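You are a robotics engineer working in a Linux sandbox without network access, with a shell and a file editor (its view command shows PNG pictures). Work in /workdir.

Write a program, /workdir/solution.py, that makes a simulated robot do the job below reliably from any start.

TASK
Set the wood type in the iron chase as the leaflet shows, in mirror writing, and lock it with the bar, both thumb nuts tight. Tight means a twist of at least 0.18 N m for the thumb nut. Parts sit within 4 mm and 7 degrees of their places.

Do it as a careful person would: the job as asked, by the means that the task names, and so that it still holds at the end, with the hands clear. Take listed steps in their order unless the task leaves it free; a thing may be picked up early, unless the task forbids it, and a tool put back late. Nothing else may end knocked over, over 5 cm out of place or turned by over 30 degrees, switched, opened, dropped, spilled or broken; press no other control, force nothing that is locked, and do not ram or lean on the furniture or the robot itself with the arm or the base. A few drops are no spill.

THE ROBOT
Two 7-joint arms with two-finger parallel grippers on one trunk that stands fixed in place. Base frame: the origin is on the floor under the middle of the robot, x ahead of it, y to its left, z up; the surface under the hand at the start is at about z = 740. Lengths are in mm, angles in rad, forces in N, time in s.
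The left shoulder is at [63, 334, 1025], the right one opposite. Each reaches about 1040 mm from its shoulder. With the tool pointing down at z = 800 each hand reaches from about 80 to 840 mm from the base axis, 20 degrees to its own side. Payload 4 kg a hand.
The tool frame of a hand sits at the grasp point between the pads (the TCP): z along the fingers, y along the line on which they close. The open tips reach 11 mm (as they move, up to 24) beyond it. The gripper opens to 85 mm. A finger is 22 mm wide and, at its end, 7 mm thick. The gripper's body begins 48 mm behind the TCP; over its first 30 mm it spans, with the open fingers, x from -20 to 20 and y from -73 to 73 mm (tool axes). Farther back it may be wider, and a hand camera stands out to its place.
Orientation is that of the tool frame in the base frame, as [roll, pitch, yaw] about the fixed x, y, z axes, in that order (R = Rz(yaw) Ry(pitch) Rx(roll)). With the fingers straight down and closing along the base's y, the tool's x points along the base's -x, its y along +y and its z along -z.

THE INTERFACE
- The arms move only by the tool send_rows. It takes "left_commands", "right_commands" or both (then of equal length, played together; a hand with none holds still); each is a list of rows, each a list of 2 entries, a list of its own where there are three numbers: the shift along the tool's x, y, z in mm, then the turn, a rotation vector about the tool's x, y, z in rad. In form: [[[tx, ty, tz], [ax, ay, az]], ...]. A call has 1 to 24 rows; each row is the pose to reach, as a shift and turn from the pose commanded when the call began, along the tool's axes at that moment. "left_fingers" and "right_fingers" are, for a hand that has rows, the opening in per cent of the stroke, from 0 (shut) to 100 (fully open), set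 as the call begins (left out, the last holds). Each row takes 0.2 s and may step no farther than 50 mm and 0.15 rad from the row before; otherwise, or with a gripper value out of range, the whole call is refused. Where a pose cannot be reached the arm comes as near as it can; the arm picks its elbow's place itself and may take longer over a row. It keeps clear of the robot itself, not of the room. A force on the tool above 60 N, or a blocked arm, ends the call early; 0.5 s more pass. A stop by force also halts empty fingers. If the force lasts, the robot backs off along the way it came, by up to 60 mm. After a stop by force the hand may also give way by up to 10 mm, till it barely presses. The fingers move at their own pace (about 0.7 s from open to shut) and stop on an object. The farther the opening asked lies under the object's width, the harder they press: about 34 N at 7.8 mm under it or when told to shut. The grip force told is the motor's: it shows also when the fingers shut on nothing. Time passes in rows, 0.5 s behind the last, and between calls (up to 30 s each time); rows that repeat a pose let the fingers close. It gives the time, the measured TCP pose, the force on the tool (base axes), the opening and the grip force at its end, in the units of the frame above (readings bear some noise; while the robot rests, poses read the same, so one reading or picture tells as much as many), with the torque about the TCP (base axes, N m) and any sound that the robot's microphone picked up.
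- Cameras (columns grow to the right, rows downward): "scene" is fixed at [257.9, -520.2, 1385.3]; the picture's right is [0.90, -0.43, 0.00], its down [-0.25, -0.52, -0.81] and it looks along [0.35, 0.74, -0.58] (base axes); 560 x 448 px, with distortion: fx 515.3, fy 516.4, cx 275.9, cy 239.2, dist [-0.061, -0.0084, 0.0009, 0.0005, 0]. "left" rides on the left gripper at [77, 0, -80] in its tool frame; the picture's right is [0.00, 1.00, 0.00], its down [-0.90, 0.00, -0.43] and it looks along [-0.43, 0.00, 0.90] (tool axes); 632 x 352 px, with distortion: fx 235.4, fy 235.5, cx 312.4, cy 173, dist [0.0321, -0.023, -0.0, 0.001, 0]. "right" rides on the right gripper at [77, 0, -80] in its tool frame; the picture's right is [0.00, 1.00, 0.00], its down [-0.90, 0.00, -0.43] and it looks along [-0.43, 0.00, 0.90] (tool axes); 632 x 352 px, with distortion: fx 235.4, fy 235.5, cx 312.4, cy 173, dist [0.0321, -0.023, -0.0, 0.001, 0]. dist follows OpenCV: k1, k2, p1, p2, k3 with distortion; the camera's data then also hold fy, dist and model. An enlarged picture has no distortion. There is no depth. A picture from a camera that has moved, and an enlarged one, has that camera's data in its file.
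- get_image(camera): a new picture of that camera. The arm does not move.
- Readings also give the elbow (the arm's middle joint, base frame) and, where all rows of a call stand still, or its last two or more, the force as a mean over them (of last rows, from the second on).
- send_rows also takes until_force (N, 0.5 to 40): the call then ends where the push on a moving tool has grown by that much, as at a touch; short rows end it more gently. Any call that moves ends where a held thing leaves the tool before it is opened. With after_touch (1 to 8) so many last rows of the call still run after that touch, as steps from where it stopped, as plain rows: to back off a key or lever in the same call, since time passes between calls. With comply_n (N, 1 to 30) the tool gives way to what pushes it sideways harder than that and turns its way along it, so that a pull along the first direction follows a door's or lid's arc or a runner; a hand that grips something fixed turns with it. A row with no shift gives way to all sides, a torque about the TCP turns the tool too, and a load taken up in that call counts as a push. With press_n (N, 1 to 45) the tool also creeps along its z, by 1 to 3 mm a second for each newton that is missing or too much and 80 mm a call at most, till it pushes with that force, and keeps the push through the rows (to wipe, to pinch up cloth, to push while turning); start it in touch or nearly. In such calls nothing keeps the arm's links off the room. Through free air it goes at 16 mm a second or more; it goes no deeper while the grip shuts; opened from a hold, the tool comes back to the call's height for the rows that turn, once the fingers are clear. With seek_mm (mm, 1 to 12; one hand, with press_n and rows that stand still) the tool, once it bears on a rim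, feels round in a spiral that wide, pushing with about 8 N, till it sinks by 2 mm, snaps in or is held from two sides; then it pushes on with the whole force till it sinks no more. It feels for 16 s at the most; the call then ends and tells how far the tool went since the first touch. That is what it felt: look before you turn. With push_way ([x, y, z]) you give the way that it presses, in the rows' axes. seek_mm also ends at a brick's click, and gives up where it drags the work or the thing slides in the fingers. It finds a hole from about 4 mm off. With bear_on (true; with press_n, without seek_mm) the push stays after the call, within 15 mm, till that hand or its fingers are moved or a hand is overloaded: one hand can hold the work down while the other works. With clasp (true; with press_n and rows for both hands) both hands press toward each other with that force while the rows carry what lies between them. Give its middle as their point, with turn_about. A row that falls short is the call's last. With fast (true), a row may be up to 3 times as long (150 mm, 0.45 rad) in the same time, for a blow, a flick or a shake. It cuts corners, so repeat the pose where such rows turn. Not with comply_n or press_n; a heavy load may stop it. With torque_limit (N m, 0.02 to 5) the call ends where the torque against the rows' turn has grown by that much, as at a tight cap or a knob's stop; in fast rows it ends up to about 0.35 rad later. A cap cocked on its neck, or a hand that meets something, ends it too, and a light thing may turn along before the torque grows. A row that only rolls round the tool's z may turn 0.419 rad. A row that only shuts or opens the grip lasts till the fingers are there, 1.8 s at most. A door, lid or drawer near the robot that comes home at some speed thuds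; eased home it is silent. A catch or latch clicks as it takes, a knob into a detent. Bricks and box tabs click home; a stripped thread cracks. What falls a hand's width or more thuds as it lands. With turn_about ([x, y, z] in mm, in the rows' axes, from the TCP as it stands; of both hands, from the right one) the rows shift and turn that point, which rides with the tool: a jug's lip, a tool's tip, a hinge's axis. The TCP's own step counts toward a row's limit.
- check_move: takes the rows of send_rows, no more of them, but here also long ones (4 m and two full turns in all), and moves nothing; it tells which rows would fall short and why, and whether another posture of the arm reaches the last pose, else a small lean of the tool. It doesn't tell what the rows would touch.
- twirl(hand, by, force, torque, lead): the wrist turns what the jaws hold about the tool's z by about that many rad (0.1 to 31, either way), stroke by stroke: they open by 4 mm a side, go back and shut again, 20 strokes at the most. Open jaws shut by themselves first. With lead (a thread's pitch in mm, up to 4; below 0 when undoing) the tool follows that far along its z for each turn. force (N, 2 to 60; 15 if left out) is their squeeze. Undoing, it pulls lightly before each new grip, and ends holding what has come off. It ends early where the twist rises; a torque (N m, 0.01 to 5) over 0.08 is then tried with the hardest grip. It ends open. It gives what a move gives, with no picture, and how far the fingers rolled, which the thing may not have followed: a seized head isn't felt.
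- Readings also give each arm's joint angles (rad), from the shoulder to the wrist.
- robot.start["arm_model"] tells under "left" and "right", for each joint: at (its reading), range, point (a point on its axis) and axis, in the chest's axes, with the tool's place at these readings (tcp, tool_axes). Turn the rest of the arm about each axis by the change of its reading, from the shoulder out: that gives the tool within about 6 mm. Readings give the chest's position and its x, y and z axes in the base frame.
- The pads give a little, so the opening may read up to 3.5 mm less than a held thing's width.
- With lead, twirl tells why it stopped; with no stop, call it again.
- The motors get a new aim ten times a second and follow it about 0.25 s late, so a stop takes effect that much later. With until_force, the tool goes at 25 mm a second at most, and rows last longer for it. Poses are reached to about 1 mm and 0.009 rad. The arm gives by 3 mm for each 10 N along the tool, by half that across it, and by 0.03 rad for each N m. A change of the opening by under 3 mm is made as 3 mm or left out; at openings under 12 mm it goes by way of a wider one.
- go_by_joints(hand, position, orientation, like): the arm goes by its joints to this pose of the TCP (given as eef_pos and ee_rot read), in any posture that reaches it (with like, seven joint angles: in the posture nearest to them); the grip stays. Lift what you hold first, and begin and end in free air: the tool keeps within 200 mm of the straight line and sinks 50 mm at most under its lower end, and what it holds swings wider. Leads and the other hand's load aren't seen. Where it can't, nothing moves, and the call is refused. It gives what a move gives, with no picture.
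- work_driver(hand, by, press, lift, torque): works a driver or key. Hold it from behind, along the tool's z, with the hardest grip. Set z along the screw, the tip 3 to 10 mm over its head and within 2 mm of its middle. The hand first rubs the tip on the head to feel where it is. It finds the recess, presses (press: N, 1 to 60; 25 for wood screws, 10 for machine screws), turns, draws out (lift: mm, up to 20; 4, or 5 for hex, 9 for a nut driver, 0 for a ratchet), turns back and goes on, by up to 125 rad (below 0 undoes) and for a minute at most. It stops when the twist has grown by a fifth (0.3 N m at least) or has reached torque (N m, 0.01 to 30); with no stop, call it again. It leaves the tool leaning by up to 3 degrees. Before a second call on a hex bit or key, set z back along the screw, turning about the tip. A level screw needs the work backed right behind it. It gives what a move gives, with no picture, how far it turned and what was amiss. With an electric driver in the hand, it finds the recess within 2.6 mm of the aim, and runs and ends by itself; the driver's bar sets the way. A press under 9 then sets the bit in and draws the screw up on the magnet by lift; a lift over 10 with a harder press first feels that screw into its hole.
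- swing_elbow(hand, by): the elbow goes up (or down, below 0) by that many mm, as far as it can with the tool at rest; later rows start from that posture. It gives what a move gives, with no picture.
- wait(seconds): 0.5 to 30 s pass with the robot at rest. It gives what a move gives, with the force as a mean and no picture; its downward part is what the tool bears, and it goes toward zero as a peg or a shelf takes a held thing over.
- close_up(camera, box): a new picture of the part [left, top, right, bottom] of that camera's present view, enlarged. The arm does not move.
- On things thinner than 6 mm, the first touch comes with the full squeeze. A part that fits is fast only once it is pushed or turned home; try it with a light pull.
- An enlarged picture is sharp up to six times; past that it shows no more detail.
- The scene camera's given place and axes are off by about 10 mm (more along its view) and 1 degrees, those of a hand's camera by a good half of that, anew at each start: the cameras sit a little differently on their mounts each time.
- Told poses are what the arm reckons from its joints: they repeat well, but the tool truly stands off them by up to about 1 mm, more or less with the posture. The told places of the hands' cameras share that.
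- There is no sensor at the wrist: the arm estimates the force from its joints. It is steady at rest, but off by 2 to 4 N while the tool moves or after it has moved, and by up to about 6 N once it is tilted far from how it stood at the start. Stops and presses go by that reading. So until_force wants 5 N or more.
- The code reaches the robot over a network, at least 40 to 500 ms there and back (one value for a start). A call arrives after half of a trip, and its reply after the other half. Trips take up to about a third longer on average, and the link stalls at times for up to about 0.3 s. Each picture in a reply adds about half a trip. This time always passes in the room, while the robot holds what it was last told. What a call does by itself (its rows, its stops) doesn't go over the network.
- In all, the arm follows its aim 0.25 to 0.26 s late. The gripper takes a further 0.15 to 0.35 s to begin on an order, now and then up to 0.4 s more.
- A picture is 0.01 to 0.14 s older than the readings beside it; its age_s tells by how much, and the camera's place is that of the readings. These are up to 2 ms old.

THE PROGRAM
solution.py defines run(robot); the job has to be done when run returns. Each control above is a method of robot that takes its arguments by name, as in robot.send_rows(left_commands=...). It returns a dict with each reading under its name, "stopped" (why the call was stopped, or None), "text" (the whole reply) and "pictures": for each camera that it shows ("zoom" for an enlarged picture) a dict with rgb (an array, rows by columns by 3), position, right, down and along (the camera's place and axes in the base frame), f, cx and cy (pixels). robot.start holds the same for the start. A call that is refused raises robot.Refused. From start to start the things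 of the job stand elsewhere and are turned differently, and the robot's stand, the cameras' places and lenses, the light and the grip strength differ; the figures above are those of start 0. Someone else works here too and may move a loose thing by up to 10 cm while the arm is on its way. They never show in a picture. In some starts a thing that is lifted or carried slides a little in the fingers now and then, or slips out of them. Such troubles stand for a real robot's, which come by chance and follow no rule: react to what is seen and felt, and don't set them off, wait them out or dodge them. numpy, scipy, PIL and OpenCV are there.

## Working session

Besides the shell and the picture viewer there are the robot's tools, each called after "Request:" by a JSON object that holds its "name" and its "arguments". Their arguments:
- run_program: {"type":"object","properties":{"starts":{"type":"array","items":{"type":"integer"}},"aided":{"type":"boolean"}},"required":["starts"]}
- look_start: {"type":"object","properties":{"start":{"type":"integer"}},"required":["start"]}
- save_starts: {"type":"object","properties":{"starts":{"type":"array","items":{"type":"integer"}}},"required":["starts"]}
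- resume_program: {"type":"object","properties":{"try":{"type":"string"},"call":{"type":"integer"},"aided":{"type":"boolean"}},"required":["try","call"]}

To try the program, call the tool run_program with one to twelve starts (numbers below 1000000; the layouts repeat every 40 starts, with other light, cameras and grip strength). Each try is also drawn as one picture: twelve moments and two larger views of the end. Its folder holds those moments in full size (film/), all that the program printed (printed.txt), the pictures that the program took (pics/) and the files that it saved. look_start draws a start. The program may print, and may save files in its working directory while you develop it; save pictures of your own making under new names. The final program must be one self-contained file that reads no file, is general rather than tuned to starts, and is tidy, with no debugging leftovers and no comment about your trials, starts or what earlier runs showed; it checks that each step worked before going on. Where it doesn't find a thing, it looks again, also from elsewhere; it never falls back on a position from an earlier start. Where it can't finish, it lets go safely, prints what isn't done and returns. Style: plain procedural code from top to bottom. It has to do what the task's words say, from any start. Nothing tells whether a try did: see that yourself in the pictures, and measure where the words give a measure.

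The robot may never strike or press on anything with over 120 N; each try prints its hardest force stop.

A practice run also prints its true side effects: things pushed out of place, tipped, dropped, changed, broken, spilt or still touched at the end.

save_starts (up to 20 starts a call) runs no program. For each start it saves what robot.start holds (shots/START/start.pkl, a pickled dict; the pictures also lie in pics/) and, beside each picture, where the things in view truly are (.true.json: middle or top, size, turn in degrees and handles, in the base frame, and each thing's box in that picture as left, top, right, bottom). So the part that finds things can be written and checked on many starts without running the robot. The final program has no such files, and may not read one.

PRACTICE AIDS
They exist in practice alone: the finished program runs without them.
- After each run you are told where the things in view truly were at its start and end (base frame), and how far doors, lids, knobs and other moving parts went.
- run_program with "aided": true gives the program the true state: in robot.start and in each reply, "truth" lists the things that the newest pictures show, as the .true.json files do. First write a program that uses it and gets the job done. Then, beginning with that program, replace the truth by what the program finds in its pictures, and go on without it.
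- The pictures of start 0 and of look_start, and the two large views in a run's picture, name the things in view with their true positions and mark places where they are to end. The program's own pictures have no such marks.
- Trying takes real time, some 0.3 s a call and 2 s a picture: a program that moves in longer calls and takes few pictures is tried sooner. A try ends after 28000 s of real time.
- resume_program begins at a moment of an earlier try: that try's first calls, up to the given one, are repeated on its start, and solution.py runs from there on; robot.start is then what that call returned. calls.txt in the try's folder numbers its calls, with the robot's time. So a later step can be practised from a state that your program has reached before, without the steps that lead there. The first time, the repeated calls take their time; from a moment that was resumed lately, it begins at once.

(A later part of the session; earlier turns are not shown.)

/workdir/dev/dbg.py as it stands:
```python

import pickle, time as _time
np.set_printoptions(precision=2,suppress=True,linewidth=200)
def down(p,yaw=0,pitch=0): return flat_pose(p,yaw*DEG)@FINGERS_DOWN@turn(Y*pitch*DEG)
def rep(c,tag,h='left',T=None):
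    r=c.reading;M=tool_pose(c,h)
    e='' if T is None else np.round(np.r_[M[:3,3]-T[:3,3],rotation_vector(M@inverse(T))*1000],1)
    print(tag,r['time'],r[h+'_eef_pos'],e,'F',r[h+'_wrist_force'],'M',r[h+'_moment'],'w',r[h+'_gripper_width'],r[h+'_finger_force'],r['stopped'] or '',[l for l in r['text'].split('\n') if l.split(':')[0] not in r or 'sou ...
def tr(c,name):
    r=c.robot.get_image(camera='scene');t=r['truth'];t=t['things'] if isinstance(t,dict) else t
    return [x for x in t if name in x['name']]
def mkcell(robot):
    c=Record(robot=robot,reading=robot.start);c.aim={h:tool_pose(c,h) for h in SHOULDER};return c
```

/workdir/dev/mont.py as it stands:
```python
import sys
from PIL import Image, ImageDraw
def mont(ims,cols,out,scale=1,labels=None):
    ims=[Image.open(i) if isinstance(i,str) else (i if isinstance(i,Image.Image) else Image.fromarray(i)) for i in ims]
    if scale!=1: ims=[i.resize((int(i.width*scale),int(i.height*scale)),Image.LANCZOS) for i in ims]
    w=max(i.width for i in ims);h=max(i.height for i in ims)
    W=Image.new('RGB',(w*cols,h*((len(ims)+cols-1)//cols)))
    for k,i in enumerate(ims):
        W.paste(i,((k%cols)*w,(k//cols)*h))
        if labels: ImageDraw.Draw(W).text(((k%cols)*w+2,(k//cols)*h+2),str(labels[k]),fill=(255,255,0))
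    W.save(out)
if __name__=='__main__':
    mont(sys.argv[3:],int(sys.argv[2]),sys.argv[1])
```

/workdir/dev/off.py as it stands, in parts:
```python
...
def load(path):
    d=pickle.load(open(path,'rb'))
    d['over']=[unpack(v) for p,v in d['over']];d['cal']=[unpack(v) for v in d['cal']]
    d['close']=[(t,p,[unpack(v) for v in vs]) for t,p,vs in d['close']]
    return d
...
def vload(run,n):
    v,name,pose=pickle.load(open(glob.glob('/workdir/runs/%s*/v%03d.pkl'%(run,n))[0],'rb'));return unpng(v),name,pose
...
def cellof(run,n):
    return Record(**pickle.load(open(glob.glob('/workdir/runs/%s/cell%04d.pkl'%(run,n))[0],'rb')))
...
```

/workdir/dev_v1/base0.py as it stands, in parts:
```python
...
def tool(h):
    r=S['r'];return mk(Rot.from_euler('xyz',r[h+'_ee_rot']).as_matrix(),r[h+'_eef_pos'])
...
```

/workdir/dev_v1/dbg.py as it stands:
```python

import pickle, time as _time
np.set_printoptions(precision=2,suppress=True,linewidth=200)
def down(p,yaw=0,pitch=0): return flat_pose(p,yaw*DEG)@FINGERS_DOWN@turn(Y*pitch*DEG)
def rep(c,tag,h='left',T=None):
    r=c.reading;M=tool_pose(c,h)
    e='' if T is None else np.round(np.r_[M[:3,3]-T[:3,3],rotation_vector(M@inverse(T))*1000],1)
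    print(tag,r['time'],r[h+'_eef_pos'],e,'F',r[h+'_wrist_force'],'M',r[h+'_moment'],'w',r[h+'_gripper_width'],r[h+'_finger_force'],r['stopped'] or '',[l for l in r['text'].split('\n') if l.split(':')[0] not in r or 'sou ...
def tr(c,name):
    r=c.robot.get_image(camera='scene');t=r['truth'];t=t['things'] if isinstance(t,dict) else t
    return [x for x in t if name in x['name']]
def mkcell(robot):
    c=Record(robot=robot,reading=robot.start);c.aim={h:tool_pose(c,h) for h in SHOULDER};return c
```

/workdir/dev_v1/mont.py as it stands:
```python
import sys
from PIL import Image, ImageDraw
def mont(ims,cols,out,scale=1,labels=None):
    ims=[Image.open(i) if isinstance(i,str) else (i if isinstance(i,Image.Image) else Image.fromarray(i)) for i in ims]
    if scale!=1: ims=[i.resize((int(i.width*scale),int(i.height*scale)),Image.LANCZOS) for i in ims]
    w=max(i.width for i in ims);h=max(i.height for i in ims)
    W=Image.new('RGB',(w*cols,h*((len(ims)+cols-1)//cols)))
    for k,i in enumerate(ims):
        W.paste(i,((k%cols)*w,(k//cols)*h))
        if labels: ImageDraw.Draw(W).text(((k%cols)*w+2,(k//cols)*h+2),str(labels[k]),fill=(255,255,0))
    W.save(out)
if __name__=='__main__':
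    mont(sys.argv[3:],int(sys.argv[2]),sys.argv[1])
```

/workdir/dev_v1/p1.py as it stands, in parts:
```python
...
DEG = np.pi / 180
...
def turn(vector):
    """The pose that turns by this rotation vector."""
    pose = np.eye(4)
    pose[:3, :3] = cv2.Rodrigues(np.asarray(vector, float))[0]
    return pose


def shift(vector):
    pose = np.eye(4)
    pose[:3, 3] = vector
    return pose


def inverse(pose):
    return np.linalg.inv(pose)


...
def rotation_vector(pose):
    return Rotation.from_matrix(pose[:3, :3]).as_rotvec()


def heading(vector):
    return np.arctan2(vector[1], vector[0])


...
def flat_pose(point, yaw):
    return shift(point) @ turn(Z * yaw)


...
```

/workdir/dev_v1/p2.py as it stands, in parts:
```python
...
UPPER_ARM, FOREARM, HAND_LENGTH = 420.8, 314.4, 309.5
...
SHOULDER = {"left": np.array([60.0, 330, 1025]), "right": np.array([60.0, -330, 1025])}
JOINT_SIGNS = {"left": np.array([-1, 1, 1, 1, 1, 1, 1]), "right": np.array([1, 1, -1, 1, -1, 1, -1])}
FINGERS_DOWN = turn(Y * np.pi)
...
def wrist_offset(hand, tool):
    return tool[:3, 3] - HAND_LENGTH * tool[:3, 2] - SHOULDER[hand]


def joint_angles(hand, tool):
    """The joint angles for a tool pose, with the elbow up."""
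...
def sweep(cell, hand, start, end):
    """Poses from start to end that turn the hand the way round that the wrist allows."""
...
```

```bash
cd /workdir && cat dev/off.py | head -50; sed -n 156,175p runs/023_start6/log.txt | cut -c1-200; ls shots/0 shots/0/pics 2>/dev/null; python3 - <<'EOF'
import json,glob
f=glob.glob('/workdir/shots/0/**/*.true.json',recursive=True)
print(f); d=json.load(open(f[0])); print(json.dumps(d)[:600])
EOF
```

```text
import pickle,sys,glob,time,warnings
sys.path.insert(0,'/workdir/dev')
for f in sorted(glob.glob('/workdir/dev/p[0-9].py')):exec(compile(open(f).read(),f,'exec'))
exec(open('/workdir/dev/dbg.py').read())
from mont import mont
def unpack(v,w=85):
    r=Record(**{**v,'image':v['image'].astype(np.float32)});return without(r,finger_shapes(r.tool,w))
def load(path):
    d=pickle.load(open(path,'rb'))
    d['over']=[unpack(v) for p,v in d['over']];d['cal']=[unpack(v) for v in d['cal']]
    d['close']=[(t,p,[unpack(v) for v in vs]) for t,p,vs in d['close']]
    return d
SETS=sorted(glob.glob('/workdir/runs/01[56]_start*/data.pkl'))
def u8(im):return np.clip(np.nan_to_num(im),0,255).astype(np.uint8)
def overlay(view,name,pose,col=(255,0,0),im=None):
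    im=u8(view.image).copy() if im is None else im
    e,px,n=visible_edges(name,view,inverse(view.camera)@pose)
    for p in px:cv2.circle(im,tuple(int(round(x*4)) for x in p),4,col,-1,cv2.LINE_AA,2)
    return im
def room(d):
    c=Record(parts=[]);B=spot_board(d['over']) if len(d['over'])==9 else shift([625,60,749])
    furnish(c,B,spot_leaflet(d['over'],B),d['chase']);return c
def tname(t):
    n=t['name'];return 'nut' if 'nut' in n else 'bar' if 'bar' in n else n[7].upper() if 'letter' in n else n[:-6]

def unpng(v):
    im=cv2.imdecode(v['image'],-1).astype(np.float32);rgb=im[...,:3].copy();rgb[im[...,3]<128]=np.nan
    return Record(**{**v,'image':rgb})
def vload(run,n):
    v,name,pose=pickle.load(open(glob.glob('/workdir/runs/%s*/v%03d.pkl'%(run,n))[0],'rb'));return unpng(v),name,pose
def LOG(*a,**k):pass
import json,os
from PIL import Image
def cellof(run,n):
    return Record(**pickle.load(open(glob.glob('/workdir/runs/%s/cell%04d.pkl'%(run,n))[0],'rb')))
def pics(run,cell,first,last,hand='left',w=85):
    d='/workdir/runs/'+run
    calls=[int(l.split()[0]) for l in open(d+'/calls.txt') if 'close_up' in l]
    fs=sorted(glob.glob(d+'/pics/*_zoom.png'),key=lambda f:int(os.path.basename(f).split('_')[0]));assert len(fs)==len(calls),(len(fs),len(calls))
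    out=[]
    for c,f in zip(calls,fs):
        if first<=c<=last:
            p=json.load(open(f[:-3]+'json'));rgb=np.array(Image.open(f).convert('RGB'))
            tool=camera_pose(p)@inverse(cell.told_mount[hand])
            v=Record(image=cv2.GaussianBlur(rgb.astype(np.float32),(0,0),.7),focus=p['f'],centre=np.array([p['cx'],p['cy']]),tool=tool,camera=tool@cell.mount[hand],call=c)
            out.append(without(v,finger_shapes(tool,w)))
    return out
967 plan bar bar [406.89 265.9  752.47] ('left', True, 11.4, 42.0, 40)  
982 pick bar left [ 0.12 -0.23 -0.03] m0.41 #64
1001 grip bar [ 0.35  0.65 -0.07] [-0.5   1.28 -0.29] m0.72 #65
1001 chase [ 0.   -0.17  0.  ] -0.01 m0.71 #66
1007 lower [-0.34 -0.06  1.23] [-2.1, -2.4, 2.8] None  
1011 sits bar [0.2  0.04 1.45] [-1.02 -0.95  0.09] m0.56 #67
1011 == set_part nut call 579  
1011 plan nut nut [450.69 151.82 748.45] ('left', True, 2.6, 25.6, 0)  
1020 pick nut left [-0.02  0.17 -0.09] m0.71 #68
1033 grip nut [-0.08  0.42  0.42] [ 0.04  1.99 -0.  ] m0.81 #69
1033 chase [ 0.64 -0.87  0.  ] 0.04 m0.86 #70
1037 lower [-0.09 -0.12  2.83] [-0.8, -0.8, 1.0] stopped in row 10 (left hand): the force on the tool changed by as much as was asked; the commanded pose now lies on the row's line, as far along as th
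1042 start 0.10 23.80 [2.5, 0.7, -4.9]  
1047 sits nut [0.83 1.44 0.07] [ 0.75 -0.08  0.28] m0.83 #71
1047 == set_part nut call 600  
1047 plan nut nut [465.75 102.09 749.76] ('left', True, 3.9, 25.6, 0)  
1053 pick nut left [ 0.34  0.3  -0.11] m0.76 #72
1066 grip nut [0.95 0.24 0.88] [ 0.1   1.42 -0.  ] m0.61 #73
1066 chase [-0.23  0.53  0.  ] -0.03 m0.79 #74
1070 lower [-0.17  0.1   3.34] [-0.2, -1.2, 0.4] stopped in row 10 (left hand): the force on the tool changed by as much as was asked; the commanded pose now lies on the row's line, as far along as th
shots/0:
pics
start.pkl

shots/0/pics:
000_left.json
000_left.png
000_left.true.json
000_right.json
000_right.png
000_right.true.json
000_scene.json
000_scene.png
000_scene.true.json
['/workdir/shots/0/pics/000_scene.true.json', '/workdir/shots/0/pics/000_right.true.json', '/workdir/shots/0/pics/000_left.true.json']
{"time_s": 0.0, "things": [{"name": "iron chase", "centre": [633.0, 72.0, 763.0], "size": [168.0, 168.0, 29.0], "yaw": -90.0, "tilt": 0, "foot_top_z": [749.0, 778.0], "box": [262, 258, 387, 349]}, {"name": "letter t block", "centre": [430.0, 111.0, 752.0], "size": [20.0, 26.0, 23.0], "yaw": 60.0, "tilt": 0, "foot_top_z": [740.0, 763.0], "box": [201, 315, 218, 332]}, {"name": "letter h block", "centre": [591.0, -75.0, 761.0], "size": [22.0, 26.0, 23.0], "yaw": -85.0, "tilt": 0, "foot_top_z": [749.0, 772.0], "box": [334, 351, 357, 375]}, {"name": "letter a block", "centre": [522.0, 356.0, 752.0]
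```

```bash
cd /workdir && export OMP_NUM_THREADS=1 && python3 - <<'EOF'
exec(open('dev/off.py').read())
np.set_printoptions(precision=1,suppress=True,linewidth=200)
def elbow(tool):
    j=JOINT_SIGNS['left']*joint_angles('left',tool)
    return SHOULDER['left']+UPPER_ARM*(turn(Z*j[0])@turn(Y*j[1]))[:3,2]
for run,ns in (('023_start6',(58,63,64,59)),):
    c=cellof(run,431); print(c.board[:3,3],heading(c.board[:3,0])/DEG)
    for n in ns:
        v,name,pose=vload(run,n)
        print(n,'tcp',v.tool[:3,3],'wrist',wrist_offset('left',v.tool)+SHOULDER['left'],'elbow',elbow(v.tool),'z',v.tool[:3,2]*100,'x',v.tool[:3,0]*100)
for s in (8,9,15,4,5,12,14):
    f=sorted(glob.glob(f'runs/023_start{s}/cell*.pkl'))[-1]
    c=Record(**pickle.load(open(f,'rb')));print(s,c.board[:3,3],heading(c.board[:3,0])/DEG)
import re
for f in sorted(glob.glob('shots/*/pics/000_scene.true.json'),key=lambda f:int(f.split('/')[1])):
    d=json.load(open(f))
    print(f.split('/')[1],[(t['name'][:5],t['centre'][:2],t['yaw']) for t in d['things'] if 'board' in t['name'] or 'press' in t['name']],end=';')
EOF
```

```text
[626.  60. 749.] 0.0
58 tcp [439.5 285.1 850.3] wrist [ 610.9  455.8 1043.4] elbow [ 395.5  406.6 1267.2] z [-55.4 -55.2 -62.4] x [-44.5 -43.7  78.1]
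63 tcp [438.6 289.6 959.4] wrist [ 607.   449.2 1164.3] elbow [ 344.9  392.1 1328.4] z [-54.4 -51.5 -66.2] x [-45.8 -47.8  74.9]
64 tcp [440.4 299.1 798.7] wrist [612.5 464.6 995.6] elbow [ 414.3  416.3 1234.9] z [-55.6 -53.5 -63.6] x [ 45.8  44.2 -77.1]
59 tcp [437.4 297.5 799.7] wrist [ 581.   438.8 1034.7] elbow [ 388.   398.5 1279.6] z [-46.4 -45.7 -75.9] x [ 53.8  53.5 -65.1]
8 [624.  59. 749.] 0.0
9 [622.  60. 749.] 0.0
15 [625.  60. 749.] 0.0
4 [624.  61. 749.] 0.0
5 [625.  58. 749.] 0.0
12 [624.  61. 749.] 0.0
14 [625. 158. 749.] 0.0
0 [('blue ', [623.0, 72.0], -90.0)];1 [];2 [('blue ', [625.0, 60.0], -90.0)];3 [('press', [625.0, -263.0], -90.0)];4 [('blue ', [625.0, 60.0], -90.0)];5 [('blue ', [625.0, 60.0], -90.0)];6 [('blue ', [625.0, 60.0], -90.0)];7 [('press', [625.0, -263.0], -90.0)];8 [('press', [625.0, -263.0], -90.0)];9 [];10 [('blue ', [625.0, 60.0], -90.0)];11 [('blue ', [625.0, 60.0], -90.0)];12 [('blue ', [625.0, 60.0], -90.0)];13 [];14 [('press', [625.0, -163.0], -90.0)];15 [('blue ', [625.0, 60.0], -90.0)];16 [('press', [625.0, -263.0], -90.0)];17 [];18 [('blue ', [625.0, 60.0], -90.0)];19 [('blue ', [625.0, 60.0], -90.0)];20 [('press', [625.0, -263.0], -90.0)];21 [('blue ', [625.0, 60.0], -90.0)];22 [('press', [625.0, -263.0], -90.0)];23 [('press', [625.0, -263.0], -90.0)];24 [('press', [625.0, -263.0], -90.0)];25 [('press', [625.0, -263.0], -90.0)];26 [('blue ', [675.0, 60.0], -90.0)];27 [('press', [625.0, -263.0], -90.0)];28 [('blue ', [625.0, 60.0], -90.0)];29 [('press', [625.0, -263.0], -90.0)];
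```

View /workdir/runs/023_start8/film.png

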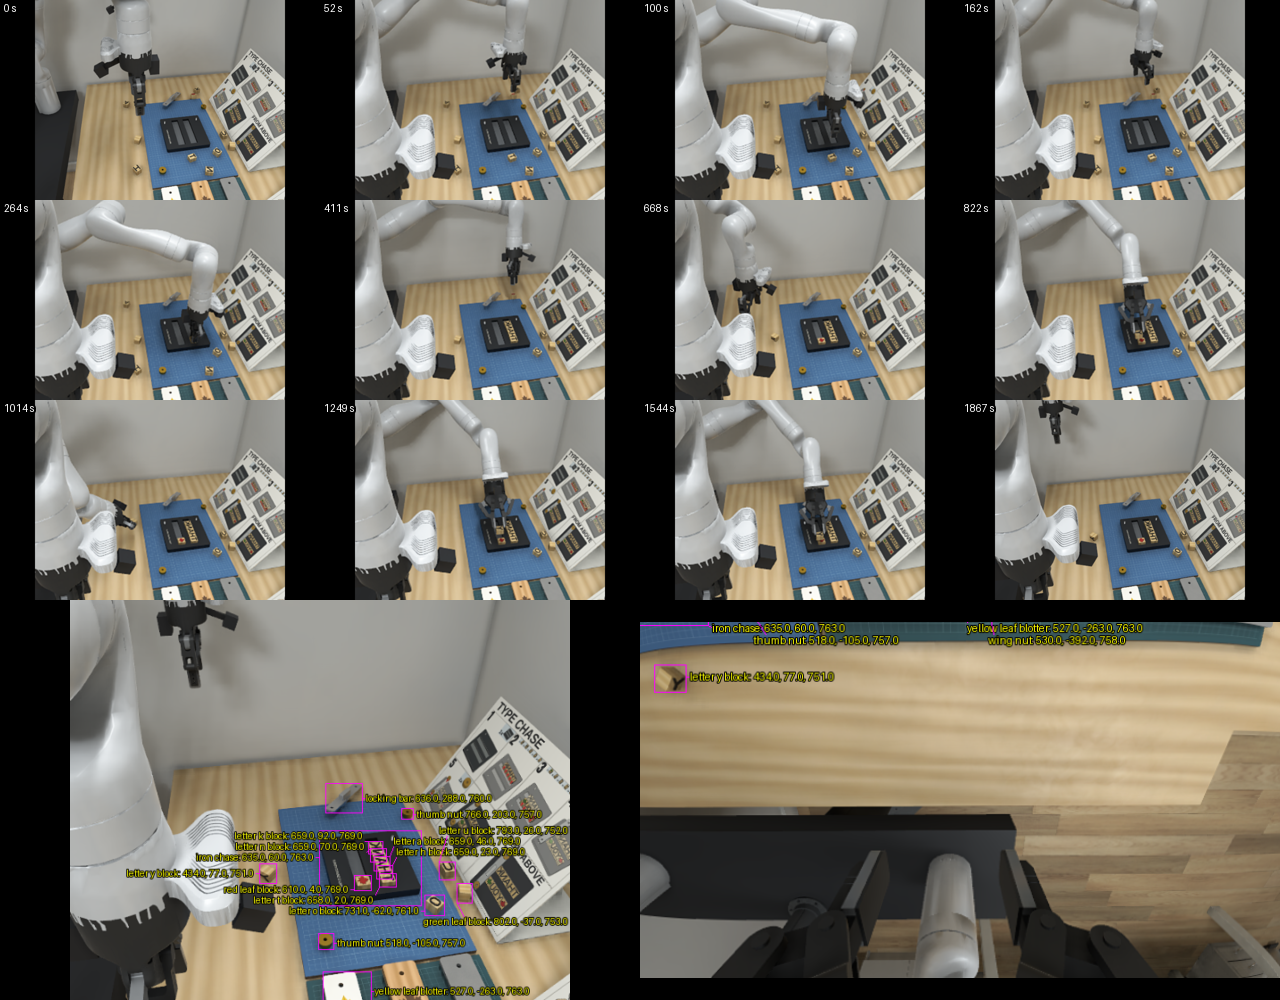

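```bash
cd /workdir && export OMP_NUM_THREADS=1 && cat > /tmp/m.py <<'EOF'
exec(open('dev/off.py').read())
np.set_printoptions(precision=2,suppress=True,linewidth=200)
def elbow_path(hand, joints, poses):
    joints, path = JOINT_SIGNS[hand] * joints, []
    for pose in poses:
        for _ in range(2):
            frame, axes, points = shift(SHOULDER[hand]), [], []
            for angle, axis, length in zip(joints, (Z, Y) * 4, (0, 0, UPPER_ARM, 0, FOREARM, 0, HAND_LENGTH)):
                axes.append(frame[:3, :3] @ axis); points.append(frame[:3, 3])
                frame = frame @ turn(axis * angle) @ shift(Z * length)
            jac = np.c_[np.cross(axes, frame[:3, 3] - np.array(points)), axes].T
            joints = joints + np.linalg.pinv(jac) @ np.r_[pose[:3, 3] - frame[:3, 3], rotation_vector(pose @ inverse(frame))]
        path.append((JOINT_SIGNS[hand]*joints, points[3]))
    return path
A = flat_pose([560, 60, 900], np.pi) @ FINGERS_DOWN
B = shift([599, 31, 900]) @ turn(-X * 35 * DEG) @ turn(Z * np.pi / 2) @ FINGERS_DOWN
j0=np.array([0.49,0.73,0,1.26,0,1.15,-0.49])
cell=Record(reading={'left_joint angles':j0})
for j,e in elbow_path('left',j0,sweep(cell,'left',A,B)): print(j,e)
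EOF
python3 /tmp/m.py; sed -n 41,56p runs/025_start8/printed.txt | cut -c1-170
```

```text
[ 0.85  0.81  0.73  1.28 -0.58  1.24 -3.13] [ 249.1   105.04 1326.18]
[ 0.81  0.81  0.69  1.28 -0.59  1.22 -3.02] [ 269.81  109.59 1315.64]
[ 0.78  0.8   0.65  1.29 -0.61  1.2  -2.9 ] [ 274.15  119.34 1319.67]
[ 0.74  0.78  0.61  1.3  -0.62  1.18 -2.79] [ 278.61  129.21 1323.26]
[ 0.71  0.77  0.57  1.31 -0.63  1.16 -2.67] [ 283.18  139.1  1326.37]
[ 0.67  0.77  0.53  1.32 -0.64  1.14 -2.55] [ 287.84  149.02 1328.98]
[ 0.63  0.76  0.49  1.33 -0.66  1.13 -2.43] [ 292.61  158.95 1331.12]
[ 0.59  0.75  0.45  1.34 -0.67  1.11 -2.31] [ 297.47  168.88 1332.77]
[ 0.56  0.75  0.41  1.35 -0.69  1.09 -2.19] [ 302.43  178.81 1333.93]
[ 0.52  0.75  0.36  1.36 -0.71  1.08 -2.07] [ 307.5   188.75 1334.62]
[ 0.48  0.75  0.32  1.37 -0.73  1.07 -1.94] [ 312.66  198.7  1334.83]
[ 0.44  0.75  0.28  1.38 -0.75  1.05 -1.82] [ 317.93  208.66 1334.55]
[ 0.4   0.75  0.24  1.38 -0.76  1.04 -1.69] [ 323.29  218.63 1333.79]
[ 0.36  0.75  0.19  1.39 -0.78  1.03 -1.57] [ 328.74  228.63 1332.53]
[ 0.32  0.76  0.15  1.39 -0.8   1.02 -1.44] [ 334.28  238.66 1330.78]
[ 0.28  0.77  0.11  1.4  -0.82  1.02 -1.32] [ 339.9   248.72 1328.51]
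still t38.8 j [ 0.09  0.78 -0.23  1.39 -0.56  0.9   1.66] model [ 0.22  0.76  0.    1.4  -0.74  0.97  1.78] elbow [354.9, 309.1, 1325.1] lag 0.2 None
down t40.7 j [ 0.09  0.8  -0.24  1.4  -0.56  0.88  1.67] model [ 0.22  0.78  0.    1.41 -0.75  0.96  1.79] elbow [359.0, 309.1, 1320.0] lag 0.5 None
down t42.6 j [ 0.08  0.81 -0.24  1.41 -0.56  0.86  1.68] model [ 0.22  0.79  0.    1.42 -0.76  0.94  1.81] elbow [363.0, 309.8, 1316.0] lag 0.5 None
down t44.5 j [ 0.08  0.83 -0.25  1.42 -0.56  0.84  1.7 ] model [ 0.22  0.81  0.    1.42 -0.78  0.93  1.84] elbow [368.0, 310.9, 1310.9] lag 0.5 None
down t46.4 j [ 0.08  0.84 -0.25  1.42 -0.56  0.82  1.71] model [ 0.22  0.82  0.    1.43 -0.79  0.91  1.85] elbow [373.0, 311.1, 1306.0] lag 0.7 None
swing t47.9 j [ 0.24  0.82  0.03  1.43 -0.81  0.92  1.87] model [ 0.22  0.82  0.    1.43 -0.79  0.91  1.85] elbow [360.9, 262.9, 1312.1] lag 0.2 None
swing t48.9 j [ 0.24  0.82  0.03  1.43 -0.81  0.92  1.87] model [ 0.22  0.82  0.    1.43 -0.79  0.91  1.85] elbow [361.0, 264.0, 1311.9] lag 0.2 None
reset t49.9 j [ 0.22  0.82 -0.    1.43 -0.79  0.91  1.85] model [ 0.22  0.82  0.    1.43 -0.79  0.91  1.85] elbow [361.8, 269.0, 1311.9] lag 0.4 None
up t51.0 j [ 0.22  0.81  0.    1.42 -0.78  0.93  1.84] model [ 0.22  0.81  0.    1.42 -0.78  0.92  1.83] elbow [357.0, 269.1, 1316.1] lag 0.6 None
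up t52.1 j [ 0.22  0.79  0.01  1.42 -0.77  0.94  1.82] model [ 0.22  0.79  0.    1.42 -0.77  0.94  1.82] elbow [352.9, 269.1, 1320.0] lag 0.2 None
up t53.2 j [ 0.23  0.78  0.01  1.41 -0.76  0.96  1.8 ] model [ 0.22  0.78  0.    1.41 -0.75  0.96  1.8 ] elbow [348.9, 270.0, 1325.1] lag 0.3 None
up t54.4 j [ 0.23  0.76  0.01  1.4  -0.75  0.98  1.78] model [ 0.22  0.76  0.    1.4  -0.74  0.97  1.78] elbow [344.9, 270.2, 1329.0] lag 0.4 None
row t55.3 j [ 0.23  0.75  0.05  1.41 -0.73  1.    1.69] model [ 0.21  0.75  0.    1.4  -0.69  0.98  1.66] elbow [340.2, 269.2, 1333.1] lag 0.5 None
row t56.2 j [ 0.24  0.73  0.09  1.41 -0.71  1.02  1.58] model [ 0.19  0.74  0.    1.41 -0.64  0.99  1.54] elbow [336.0, 268.1, 1335.9] lag 0.6 None
row t57.1 j [ 0.25  0.73  0.13  1.41 -0.69  1.04  1.48] model [ 0.18  0.73  0.    1.41 -0.59  1.    1.42] elbow [332.2, 266.1, 1338.8] lag 0.5 None
row t58.0 j [ 0.26  0.71  0.17  1.42 -0.66  1.06  1.39] model [ 0.17  0.71  0.    1.41 -0.54  1.01  1.31] elbow [328.2, 264.0, 1342.0] lag 0.4 None
```

```bash
cd /workdir && export OMP_NUM_THREADS=1 && sed -i 's/rotation_vector(pose @ inverse(frame))/rotation_vector(pose @ turn(Z*np.pi) @ inverse(frame))/' /tmp/m.py && cat >> /tmp/m.py <<'EOF'
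print()
C = flat_pose([584, 322, 900], np.pi) @ FINGERS_DOWN
j0=np.array([0.23,0.76,0.01,1.4,-0.75,0.98,1.78])
cell=Record(reading={'left_joint angles':j0})
for j,e in elbow_path('left',j0,sweep(cell,'left',B,C))[::3]: print(j,e)
EOF
python3 /tmp/m.py
```

```text
[ 0.46  0.73 -0.04  1.27 -0.01  1.13 -0.39] [ 310.5   206.94 1339.93]
[ 0.42  0.72 -0.08  1.28 -0.01  1.1  -0.27] [ 314.16  217.61 1340.98]
[ 0.37  0.72 -0.13  1.29 -0.02  1.08 -0.16] [ 317.96  228.42 1341.56]
[ 0.33  0.72 -0.17  1.3  -0.03  1.06 -0.05] [ 321.88  239.36 1341.66]
[ 0.29  0.72 -0.21  1.31 -0.04  1.03  0.06] [ 325.92  250.45 1341.27]
[ 0.25  0.73 -0.26  1.32 -0.04  1.01  0.18] [ 330.1   261.71 1340.37]
[ 0.2   0.73 -0.31  1.33 -0.05  0.99  0.29] [ 334.41  273.16 1338.91]
[ 0.16  0.74 -0.35  1.34 -0.05  0.97  0.4 ] [ 338.87  284.81 1336.87]
[ 0.12  0.75 -0.4   1.35 -0.06  0.95  0.51] [ 343.47  296.69 1334.2 ]
[ 0.07  0.76 -0.45  1.36 -0.06  0.93  0.63] [ 348.22  308.79 1330.86]
[ 0.03  0.77 -0.5   1.37 -0.06  0.91  0.74] [ 353.1   321.13 1326.8 ]
[-0.01  0.79 -0.55  1.38 -0.06  0.89  0.85] [ 358.11  333.69 1321.97]
[-0.05  0.81 -0.6   1.38 -0.06  0.87  0.96] [ 363.22  346.44 1316.31]
[-0.09  0.83 -0.65  1.39 -0.05  0.85  1.07] [ 368.42  359.37 1309.76]
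[-0.13  0.85 -0.7   1.39 -0.04  0.83  1.18] [ 373.66  372.42 1302.29]
[-0.17  0.88 -0.75  1.4  -0.03  0.81  1.28] [ 378.93  385.52 1293.84]

[ 0.24  0.75  0.06  1.4  -0.73  1.    1.68] [ 338.47  262.35 1333.14]
[ 0.27  0.72  0.19  1.41 -0.68  1.06  1.4 ] [ 326.66  255.45 1341.87]
[ 0.31  0.7   0.32  1.42 -0.62  1.11  1.12] [ 318.54  247.65 1346.64]
[ 0.34  0.7   0.45  1.43 -0.57  1.14  0.86] [ 314.06  238.87 1347.83]
[ 0.38  0.71  0.58  1.44 -0.52  1.15  0.61] [ 313.26  229.01 1345.52]
[ 0.41  0.73  0.7   1.45 -0.49  1.15  0.37] [ 316.29  218.14 1339.45]
```

```bash
cd /workdir && cat dev/p3.py | cut -c1-170 | sed -n 1,140p; grep -h "lower" runs/02[23]_start*/log.txt | wc -l; for r in runs/02[23]_start*; do echo $r; awk '/set_part bar/{f=1} /set_part nut/{f=0} f && /lower|sits|grip bar|plan/' $r/log.txt | cut -c1-110 | tail -4; done
```

```text
# ---------------------------------------------------------------- shapes of the parts
#
# The chase's frame lies in the middle of its top, as in the leaflet's view from above:
# x runs along the slots, away from the studs, and y points to the upper line.
# Every other part has its frame in the middle of its body, z up when it lies right.

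TABLE = 740.0
BOARD = np.array([300.0, 440.0, 9.0])
CHASE = np.array([168.0, 168.0, 18.0])
SLOT_LENGTH, SLOT_WIDTH, SLOT_DEPTH, SLOT_Y = 136.0, 27.1, 9.3, 24.0
STUDS = np.array([[-55.5, 68.0, 11.0], [-55.5, -68.0, 11.0]])
BLOCK_LENGTH, BLOCK_HEIGHT, RELIEF = 26.0, 21.4, 1.6
NUT_RADIUS, NUT_HEIGHT, HEAD_HEIGHT, COLLAR_RADIUS, BORE = 12.8, 16.0, 10.0, 6.5, 3.2
PLATE, HANDLE, TONGUE = np.array([162.0, 24, 5]), np.array([42.0, 12, 14.5]), np.array([25.0, 24, 8.5])

# The two lines, each from the closed end of its slot toward the bar.
LINES = {SLOT_Y: ["T", "H", "A", "N", "K"], -SLOT_Y: ["red leaf", "Y", "O", "U", "green leaf"]}
WIDTH = {"T": 20, "H": 22, "A": 24, "N": 23, "K": 21,
         "red leaf": 23.5, "Y": 22, "O": 20.5, "U": 20.5, "green leaf": 23.5}


def mirrored(half):
    return half + [(-x, y) for x, y in half[::-1] if x]


def half_turned(half):
    return half + [(-x, -y) for x, y in half]


def rectangle(size, x=0.0, y=0.0):
    return [(x + i * size[0] / 2, y + j * size[1] / 2) for i, j in ((1, -1), (1, 1), (-1, 1), (-1, -1))]


def circle(radius, x=0.0, count=12):
    return [(x + radius * np.cos(a), radius * np.sin(a)) for a in np.arange(count) * 2 * np.pi / count]


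# Outlines of the raised faces, anticlockwise; holes run the other way.
LEAF = [mirrored([(0.4, -10.8), (0.5, -6.7), (6.8, -7.1), (6.1, -4.7), (10.0, -0.9), (8.9, 0.1), (9.6, 3.6),
                  (6.8, 2.8), (5.9, 4.0), (3.4, 2.0), (4.0, 7.2), (2.2, 6.8), (0, 10.7)])]
GLYPHS = {
    "T": [mirrored([(1.6, -10.4), (1.6, 7.2), (7.9, 7.2), (7.9, 10.4)])],
    "H": [mirrored([(5.7, -1.6), (5.7, -10.4), (8.9, -10.4), (8.9, 10.4), (5.7, 10.4), (5.7, 1.6)])],
    "A": [mirrored([(5.0, -5.5), (7.2, -10.4), (9.9, -10.4), (9.9, -8.4), (1.9, 10.4)]),
          [(0, 6.4), (3.7, -2.3), (-3.7, -2.3)]],
    "N": [half_turned([(-6.2, -10.4), (6.2, 5.2), (6.2, -10.4), (9.4, -10.4), (9.4, 10.4)])],
    "K": [[(5.2, -10.4), (8.4, -10.4), (8.4, 10.4), (5.2, 10.4), (5.2, 1.2), (-4.3, 10.4), (-8.4, 10.4),
           (-0.4, 1.9), (-8.4, -10.4), (-4.8, -10.4), (2.3, -0.8), (5.2, -3.5)]],
    "Y": [mirrored([(1.6, -10.4), (1.6, -1.2), (8.9, 9.1), (8.9, 10.4), (5.8, 10.4), (0, 2.3)])],
    "O": [mirrored([(0, -10.5), (3.6, -9.9), (5.9, -8.5), (7.6, -6), (8.2, -3.3), (8.2, 3.3), (7.6, 6),
                    (5.9, 8.5), (3.6, 9.9), (0, 10.5)]),
          mirrored([(0, 7.2), (2.4, 6.8), (4.4, 4.9), (5, 2.8), (5, -2.8), (4.4, -4.9), (2.4, -6.8), (0, -7.2)])],
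    "U": [mirrored([(0, -10.5), (3.7, -9.9), (6.1, -8.3), (7.7, -5.9), (8.2, -3), (8.2, 10.4), (5, 10.4),
                    (5, -2.6), (4.3, -4.9), (2.4, -6.6), (0, -7.1)])],
    "red leaf": LEAF, "green leaf": LEAF}

# When an edge shows: by whether its face and its wall look toward the camera (no/no, no/yes, yes/no, yes/yes).
CORNER, RIM, FOOT, SKYLINE, FLAT = range(5)
SHOWS = np.array([[0, 1, 1, 1], [0, 0, 1, 0], [0, 0, 0, 1], [0, 1, 1, 0], [0, 0, 1, 1]], bool)


def ring(polygon, z, face, rule, spacing, sign=0):
    """Edge samples round a level polygon. A row is: point, tangent, face normal, wall normal, rule, sign.

    The sign is 1 where the picture gets brighter along the wall's normal, -1 where darker, 0 if unknown.
    """
    corners = np.c_[np.array(polygon, float), np.full(len(polygon), z)]
    rows = []
    for a, b in zip(corners, np.roll(corners, -1, axis=0)):
        count, tangent = int(np.linalg.norm(b - a) / spacing + 0.5), unit(b - a)
        rows += [np.r_[a + (b - a) * (i + 0.5) / count, tangent, face, np.cross(tangent, Z), rule, sign]
                 for i in range(count)]
    return np.reshape(rows, (-1, 14))


def relief(polygon, low, high, spacing, sign):
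    """The outline of a dark raised shape: its rim where the wall is hidden, else the wall's foot."""
    return np.vstack([ring(polygon, high, Z, RIM, spacing, sign), ring(polygon, low, Z, FOOT, spacing, sign)])


def prism(polygon, low, high, spacing, upright=CORNER):
    corners = np.c_[np.array(polygon, float), np.zeros(len(polygon))]
    walls = np.cross(unit(np.roll(corners, -1, axis=0) - corners), Z)
    count = int((high - low) / spacing + 0.5)
    posts = [np.r_[corner + Z * (low + (high - low) * (i + 0.5) / count), Z, walls[k - 1], walls[k], upright, 0]
             for k, corner in enumerate(corners) for i in range(count)]
    return np.vstack([ring(polygon, high, Z, CORNER, spacing), ring(polygon, low, -Z, CORNER, spacing)] + posts)


def block_edges(name):
    top = BLOCK_HEIGHT / 2
    body = prism(rectangle((WIDTH.get(name, 22), BLOCK_LENGTH)), -top, top, 3)
    return np.vstack([body] + [relief(outline, top, top + RELIEF, 2.5, 1) for outline in GLYPHS.get(name, [])])


def nut_edges():
    top, bore = NUT_HEIGHT / 2, circle(BORE)[::-1]
    collar = prism(circle(COLLAR_RADIUS, count=16), -top, top - HEAD_HEIGHT, 2.5, SKYLINE)
    return np.vstack([prism(circle(NUT_RADIUS, count=24), top - HEAD_HEIGHT, top, 3, SKYLINE),
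                      collar[collar[:, 2] < top - HEAD_HEIGHT - 0.1],
                      ring(bore, top, Z, FLAT, 1.7), ring(bore, -top, -Z, FLAT, 1.7)])


def bar_edges():
    top = PLATE[2] / 2
    plate = prism(rectangle(PLATE), -top, top, 4)
    plate = plate[(abs(plate[:, 0]) < PLATE[0] / 2 - 3) | (abs(plate[:, 1]) < PLATE[1] / 2 - 3)]
    holes = [ring(circle(BORE, x)[::-1], top * side, Z * side, FLAT, 1.7) for x in STUDS[:, 1] for side in (1, -1)]
    lumps = np.vstack([prism(rectangle(HANDLE), top, top + HANDLE[2], 3)]
                      + [prism(rectangle(TONGUE, x), -top - TONGUE[2], -top, 3) for x in LINES])
    return np.vstack([plate, lumps[abs(lumps[:, 2]) > top + 0.1]] + holes)


def chase_edges(lines):
    body = relief(rectangle(CHASE), -CHASE[2], 0, 7, 1)
    body = body[abs(body[:, :2]).min(axis=1) < CHASE[0] / 2 - 8]
    slots = [relief(rectangle((SLOT_LENGTH, SLOT_WIDTH), 0, y)[::-1], -SLOT_DEPTH, 0, 5, 1) for y in lines]
    return np.vstack([body] + slots)


EDGES = {name: block_edges(name) for name in list(GLYPHS) + ["block"]}
EDGES.update(nut=nut_edges(), bar=bar_edges(), chase=chase_edges(LINES), outside=chase_edges([]))


def lattice(low, high, spacing):
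    """Points on the faces of a box."""
    counts = np.ceil((np.array(high) - low) / spacing).astype(int) + 1
    points = np.array(list(product(*map(np.linspace, low, high, counts))))
    return points[((points == low) | (points == high)).any(axis=1)]


# The room that the parts take, as boxes: (pose of the middle, size).
SOLIDS = {name: [(shift(Z * RELIEF / 2), (width, BLOCK_LENGTH, BLOCK_HEIGHT + RELIEF))] for name, width in WIDTH.items()}
SOLIDS["block"] = [(np.eye(4), (22, BLOCK_LENGTH, 22))]
SOLIDS["nut"] = [(flat_pose(Z * (NUT_HEIGHT - HEAD_HEIGHT) / 2, yaw), (24.2, 10, HEAD_HEIGHT))
                 for yaw in np.arange(0, 180, 45) * DEG] + [(np.eye(4), (10.5, 10.5, NUT_HEIGHT))]
SOLIDS["bar"] = ([(np.eye(4), PLATE), (shift(Z * (PLATE[2] + HANDLE[2]) / 2), HANDLE)]
                 + [(shift([x, 0, -(PLATE[2] + TONGUE[2]) / 2]), TONGUE) for x in LINES])
SOLIDS["chase"] = [(shift(-Z * CHASE[2] / 2), CHASE)] + [(shift(stud * [1, 1, 0.5]), (6, 6, stud[2])) for stud in STUDS]
292
runs/022_start1
625 plan bar bar [556.39 159.75 760.76] ('left', True, 3.2, 42.0, 0)  
640 grip bar [0.74 0.01 0.29] [ 0.06 -1.49 -0.08] m0.67 #63
645 lower [ 0.23 -0.13  1.44] [-1.3, -1.0, 3.1] None  
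649 sits bar [-0.23 -0.12  0.42] [ 2.7  -0.25 -0.24] m0.44 #65
runs/022_start10
643 plan bar bar [605.49 371.8  752.3 ] ('left', True, 3.5, 42.0, 10)  
660 grip bar [0.47 0.38 0.1 ] [-0.42  1.06 -0.27] m0.64 #59
665 lower [-0.05 -0.27  1.7 ] [1.0, 0.5, 2.9] None  
669 sits bar [-0.55  0.36  0.75] [ 2.05 -0.26 -0.08] m0.51 #61
runs/022_start6
704 plan bar bar [797.26 179.22 752.61] ('left', False, 21.6, 42.0, 10)  
729 grip bar [-3.49 -0.05  3.75] [-0.05 -0.48 -0.01] m0.45 #58
runs/022_start8
780 plan bar bar [635.06 287.67 758.  ] ('left', True, 3.4, 42.0, 0)  
809 grip bar [ 0.54 -0.01  0.66] [-0.06 -2.39 -0.19] m0.64 #66
815 lower [ 0.27 -0.6   1.19] [1.2, 0.8, 2.0] None  
819 sits bar [-0.52  0.09  0.13] [3.08 0.2  0.11] m0.50 #68
runs/023_start12
645 plan bar bar [389.57  78.7  752.4 ] ('left', True, 3.2, 42.0, 0)  
672 grip bar [-0.61  0.49  0.3 ] [-0.21 -1.55 -0.19] m0.54 #58
678 lower [ 0.04 -0.4   1.71] [-0.4, 0.3, 3.7] None  
682 sits bar [-0.15 -0.92  0.64] [-1.1   0.2  -0.15] m0.41 #60
runs/023_start14
790 plan bar bar [506.48 159.74 760.79] ('left', True, 3.2, 42.0, 0)  
814 grip bar [-0.04 -0.06  0.05] [ 0.07 -1.56  0.  ] m0.66 #60
820 lower [0.27 0.26 1.47] [-1.4, -1.4, 1.4] None  
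825 sits bar [0.35 0.62 0.43] [ 2.94 -0.15 -0.16] m0.48 #62
runs/023_start15
634 plan bar bar [397.36  93.6  753.1 ] ('left', True, 3.4, 42.0, 10)  
657 grip bar [-0.33  0.24  0.83] [-0.49 -4.65 -0.1 ] m0.54 #56
662 lower [ 0.3  -0.04  1.9 ] [0.5, -0.4, 3.5] None  
666 sits bar [-0.16 -0.63  0.76] [-4.55  0.33  0.06] m0.53 #58
runs/023_start4
597 plan bar bar [ 483.09 -118.07  758.21] ('left', True, 3.5, 42.0, 10)  
623 grip bar [0.99 0.16 0.29] [-0.06  2.3  -0.02] m0.56 #57
628 lower [ 0.71 -0.06  2.26] [-0.8, 1.0, 1.5] None  
632 sits bar [ 0.31 -0.72  1.18] [1.06 0.54 0.  ] m0.57 #59
runs/023_start5
727 plan bar bar [496.58  31.3  760.4 ] ('left', True, 3.2, 42.0, 0)  
750 grip bar [ 0.75 -0.46 -0.05] [ 0.37 -0.87  0.06] m0.62 #61
755 lower [ 0.13 -0.4   1.7 ] [1.6, 1.5, 2.8] None  
759 sits bar [-0.41  0.22  0.62] [3.01 0.41 0.39] m0.39 #63
runs/023_start6
967 plan bar bar [406.89 265.9  752.47] ('left', True, 11.4, 42.0, 40)  
1001 grip bar [ 0.35  0.65 -0.07] [-0.5   1.28 -0.29] m0.72 #65
1007 lower [-0.34 -0.06  1.23] [-2.1, -2.4, 2.8] None  
1011 sits bar [0.2  0.04 1.45] [-1.02 -0.95  0.09] m0.56 #67
runs/023_start8
runs/023_start9
```

```bash
cd /workdir && cat dev/p4.py | cut -c1-170
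```

```text
# ---------------------------------------------------------------- pictures

def camera_pose(picture):
    pose = shift(picture["position"])
    pose[:3, :3] = Rotation.from_matrix(np.c_[picture["right"], picture["down"], picture["along"]]).as_matrix()
    return pose


def project(view, points):
    """Pixels of points given in the camera's frame."""
    return points[..., :2] / np.maximum(points[..., 2:], 1) * view.focus + view.centre


def sample(image, pixels):
    return cv2.remap(image, pixels.astype(np.float32), None, cv2.INTER_LINEAR, borderValue=[np.nan] * 3)


def take_view(cell, hand, point, zoom):
    """An enlarged picture from a hand's camera, round a point."""
    wide = cell.lens[hand]
    size = np.array(wide["rgb"].shape[1::-1])
    ray = apply(inverse(tool_pose(cell, hand) @ cell.mount[hand]), point)
    half = size / zoom / 2
    middle = np.clip(ray[:2] / ray[2] * wide["f"] + [wide["cx"], wide["cy"]], half, size - half)
    picture = cell.robot.close_up(camera=hand, box=np.r_[middle - half, middle + half].tolist())["pictures"]["zoom"]
    tool = camera_pose(picture) @ inverse(cell.told_mount[hand])
    view = Record(image=cv2.GaussianBlur(picture["rgb"].astype(np.float32), (0, 0), 0.7), focus=picture["f"],
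                  centre=np.array([picture["cx"], picture["cy"]]), tool=tool, camera=tool @ cell.mount[hand])
    return without(view, finger_shapes(tool, opening(cell, hand)))


def without(view, shapes):
    """The view with convex things blanked out, each given by its corners."""
    image = view.image.copy()
    for points in shapes:
        points = apply(inverse(view.camera), points)
        if points[:, 2].min() > 10:
            cv2.fillConvexPoly(image, cv2.convexHull(project(view, points).astype(np.int32)), [np.nan] * 3)
    return Record(**{**vars(view), "image": image})


def finger_shapes(tool, width):
    points = gripper_points(round(width))
    return [apply(tool, points[(points[:, 2] > -35) & (side * points[:, 1] > 0)]) for side in (1, -1)]


def flatten(view, plane, half, scale):
    """The view drawn on the x-y plane of a pose: columns follow its x, rows its y."""
    axes = [np.arange(-reach, reach + scale / 2, scale) for reach in half]
    grid = np.dstack(np.meshgrid(*axes) + (np.zeros((len(axes[1]), len(axes[0]))),))
    image, shrink = view.image, scale * view.focus / abs(view.camera[2, 3] - plane[2, 3])
    if shrink > 1.5:
        image = cv2.GaussianBlur(image, (0, 0), 0.4 * shrink)
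    return sample(image, project(view, apply(inverse(view.camera) @ plane, grid)))


def blueness(image):
    return (image[..., 2] - image[..., 0]) / (image[..., 2] + image[..., 0] + 10)


# ---------------------------------------------------------------- fitting shapes to edges

def visible_edges(name, view, pose):
    """A part's edge samples that the camera sees, with their pixels and normals; the pose is in its frame."""
    edges = EDGES[name]
    toward = unit(inverse(pose)[:3, 3] - edges[:, :3])
    face, wall = (toward * edges[:, 6:9]).sum(axis=1), (toward * edges[:, 9:12]).sum(axis=1)
    end_on = abs((toward * edges[:, 3:6]).sum(axis=1)) > 0.97
    shown = SHOWS[edges[:, 12].astype(int), 2 * (face > 0) + (wall > 0)] & ~end_on
    edges, toward = edges[shown], toward[shown]
    if name in ("nut", "bar"):
        sight = edges[:, None, :3] + toward[:, None] * np.arange(2, 18, 3)[:, None]
        edges = edges[gaps(sight, SOLIDS[name]) > -0.4]
    pixels = project(view, apply(pose, edges[:, :3]))
    tangent = unit(project(view, apply(pose, edges[:, :3] + edges[:, 3:6])) - pixels)
    return edges, pixels, np.c_[-tangent[:, 1], tangent[:, 0]]


def find_edges(name, view, pose, reach):
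    """Where the picture shows each sample's edge, within reach mm of where the pose puts it."""
    edges, pixels, normals = visible_edges(name, view, pose)
    if not len(edges):
        return None
    mm = apply(pose, edges[:, :3])[:, 2] / view.focus
    steps = np.linspace(-1, 1, 2 * int(np.clip(reach / mm.mean(), 3, 60)) + 1)
    stride = steps[1] - steps[0]
    offsets = np.r_[-1 - 2 * stride, -1 - stride, steps, 1 + stride, 1 + 2 * stride] * (reach / mm)[:, None]
    profile = np.log(sample(view.image, pixels[:, None] + normals[:, None] * offsets[..., None]) + 25)
    change = profile[:, 2:] - profile[:, :-2]
    inside = np.isfinite(change).all(axis=(1, 2))
    change = np.nan_to_num(change)
    strength = np.linalg.norm(change, axis=2) * (change.sum(axis=2) * edges[:, 13:] >= 0)
    peak = (strength[:, 1:-1] >= strength[:, :-2]) & (strength[:, 1:-1] > strength[:, 2:])
    merit = np.minimum(strength[:, 1:-1], 0.35 + 0.1 * strength[:, 1:-1]) * peak * (1 - 0.6 * steps ** 2)
    best, each = merit.argmax(axis=1) + 1, np.arange(len(edges))
    before, at, after = strength[each, best - 1], strength[each, best], strength[each, best + 1]
    fine = np.clip(0.5 * (before - after) / np.minimum(before - 2 * at + after, -1e-6), -0.5, 0.5)
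    offset = (steps[best - 1] + fine * stride) * reach
    weight = np.clip((at - 0.03) / 0.15, 0, 1) * (merit.max(axis=1) > 0)
    return Record(points=edges[inside, :3], normals=normals[inside], mm=mm[inside], offset=offset[inside],
                  pixels=(pixels + normals * (offset / mm)[:, None])[inside], weight=weight[inside])


def fit_edges(name, views, place, spread, reaches):
    """Find the values for which place(values, view), a pose in the camera's frame, fits the views.

    spread tells how far each value may be from nought. Gives the values and the share of edges that match.
    """
    spread = np.array(spread, float)
    values, free = np.zeros(len(spread)), np.flatnonzero(spread)
    for reach in reaches:
        found = [(view, find_edges(name, view, place(values, view), reach)) for view in views]
        found = [(view, seen) for view, seen in found if seen is not None and len(seen.points)]
        if not found:
            return values, 0.0

        def misses(trial):
            return np.concatenate([((project(view, apply(place(trial, view), seen.points)) - seen.pixels)
                                    * seen.normals).sum(axis=1) * seen.mm for view, seen in found])

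        weight, miss = np.concatenate([seen.weight for _, seen in found]), misses(values)
        slopes = np.array([(misses(values + 0.01 * np.eye(len(values))[i]) - miss) / 0.01 for i in free]).T
        step, prior = np.zeros(len(free)), spread[free] ** -2
        for scale in np.array([0.6, 0.35, 0.2, 0.2]) * reach:
            trust = weight / (1 + ((miss + slopes @ step) / scale) ** 2) ** 2 / (2 * scale) ** 2
            step = -np.linalg.solve(slopes.T * trust @ slopes + np.diag(prior),
                                    slopes.T * trust @ miss + prior * values[free])
        values[free] += step
    return values, float(np.mean(weight * np.exp(-((miss + slopes @ step) / 0.45) ** 2)))


def fit_pose(name, views, pose, spread, reaches, axes=np.eye(4)):
    """Refine the pose of a part. The spread is for shifts and turns along the axes of a given pose."""
    pivot = shift(pose[:3, 3] - axes[:3, 3]) @ axes
    own = inverse(pivot) @ pose

    def moved(values):
        return pivot @ nudge(values) @ own

    values, match = fit_edges(name, views, lambda v, view: inverse(view.camera) @ moved(v), spread, reaches)
    return moved(values), match
```

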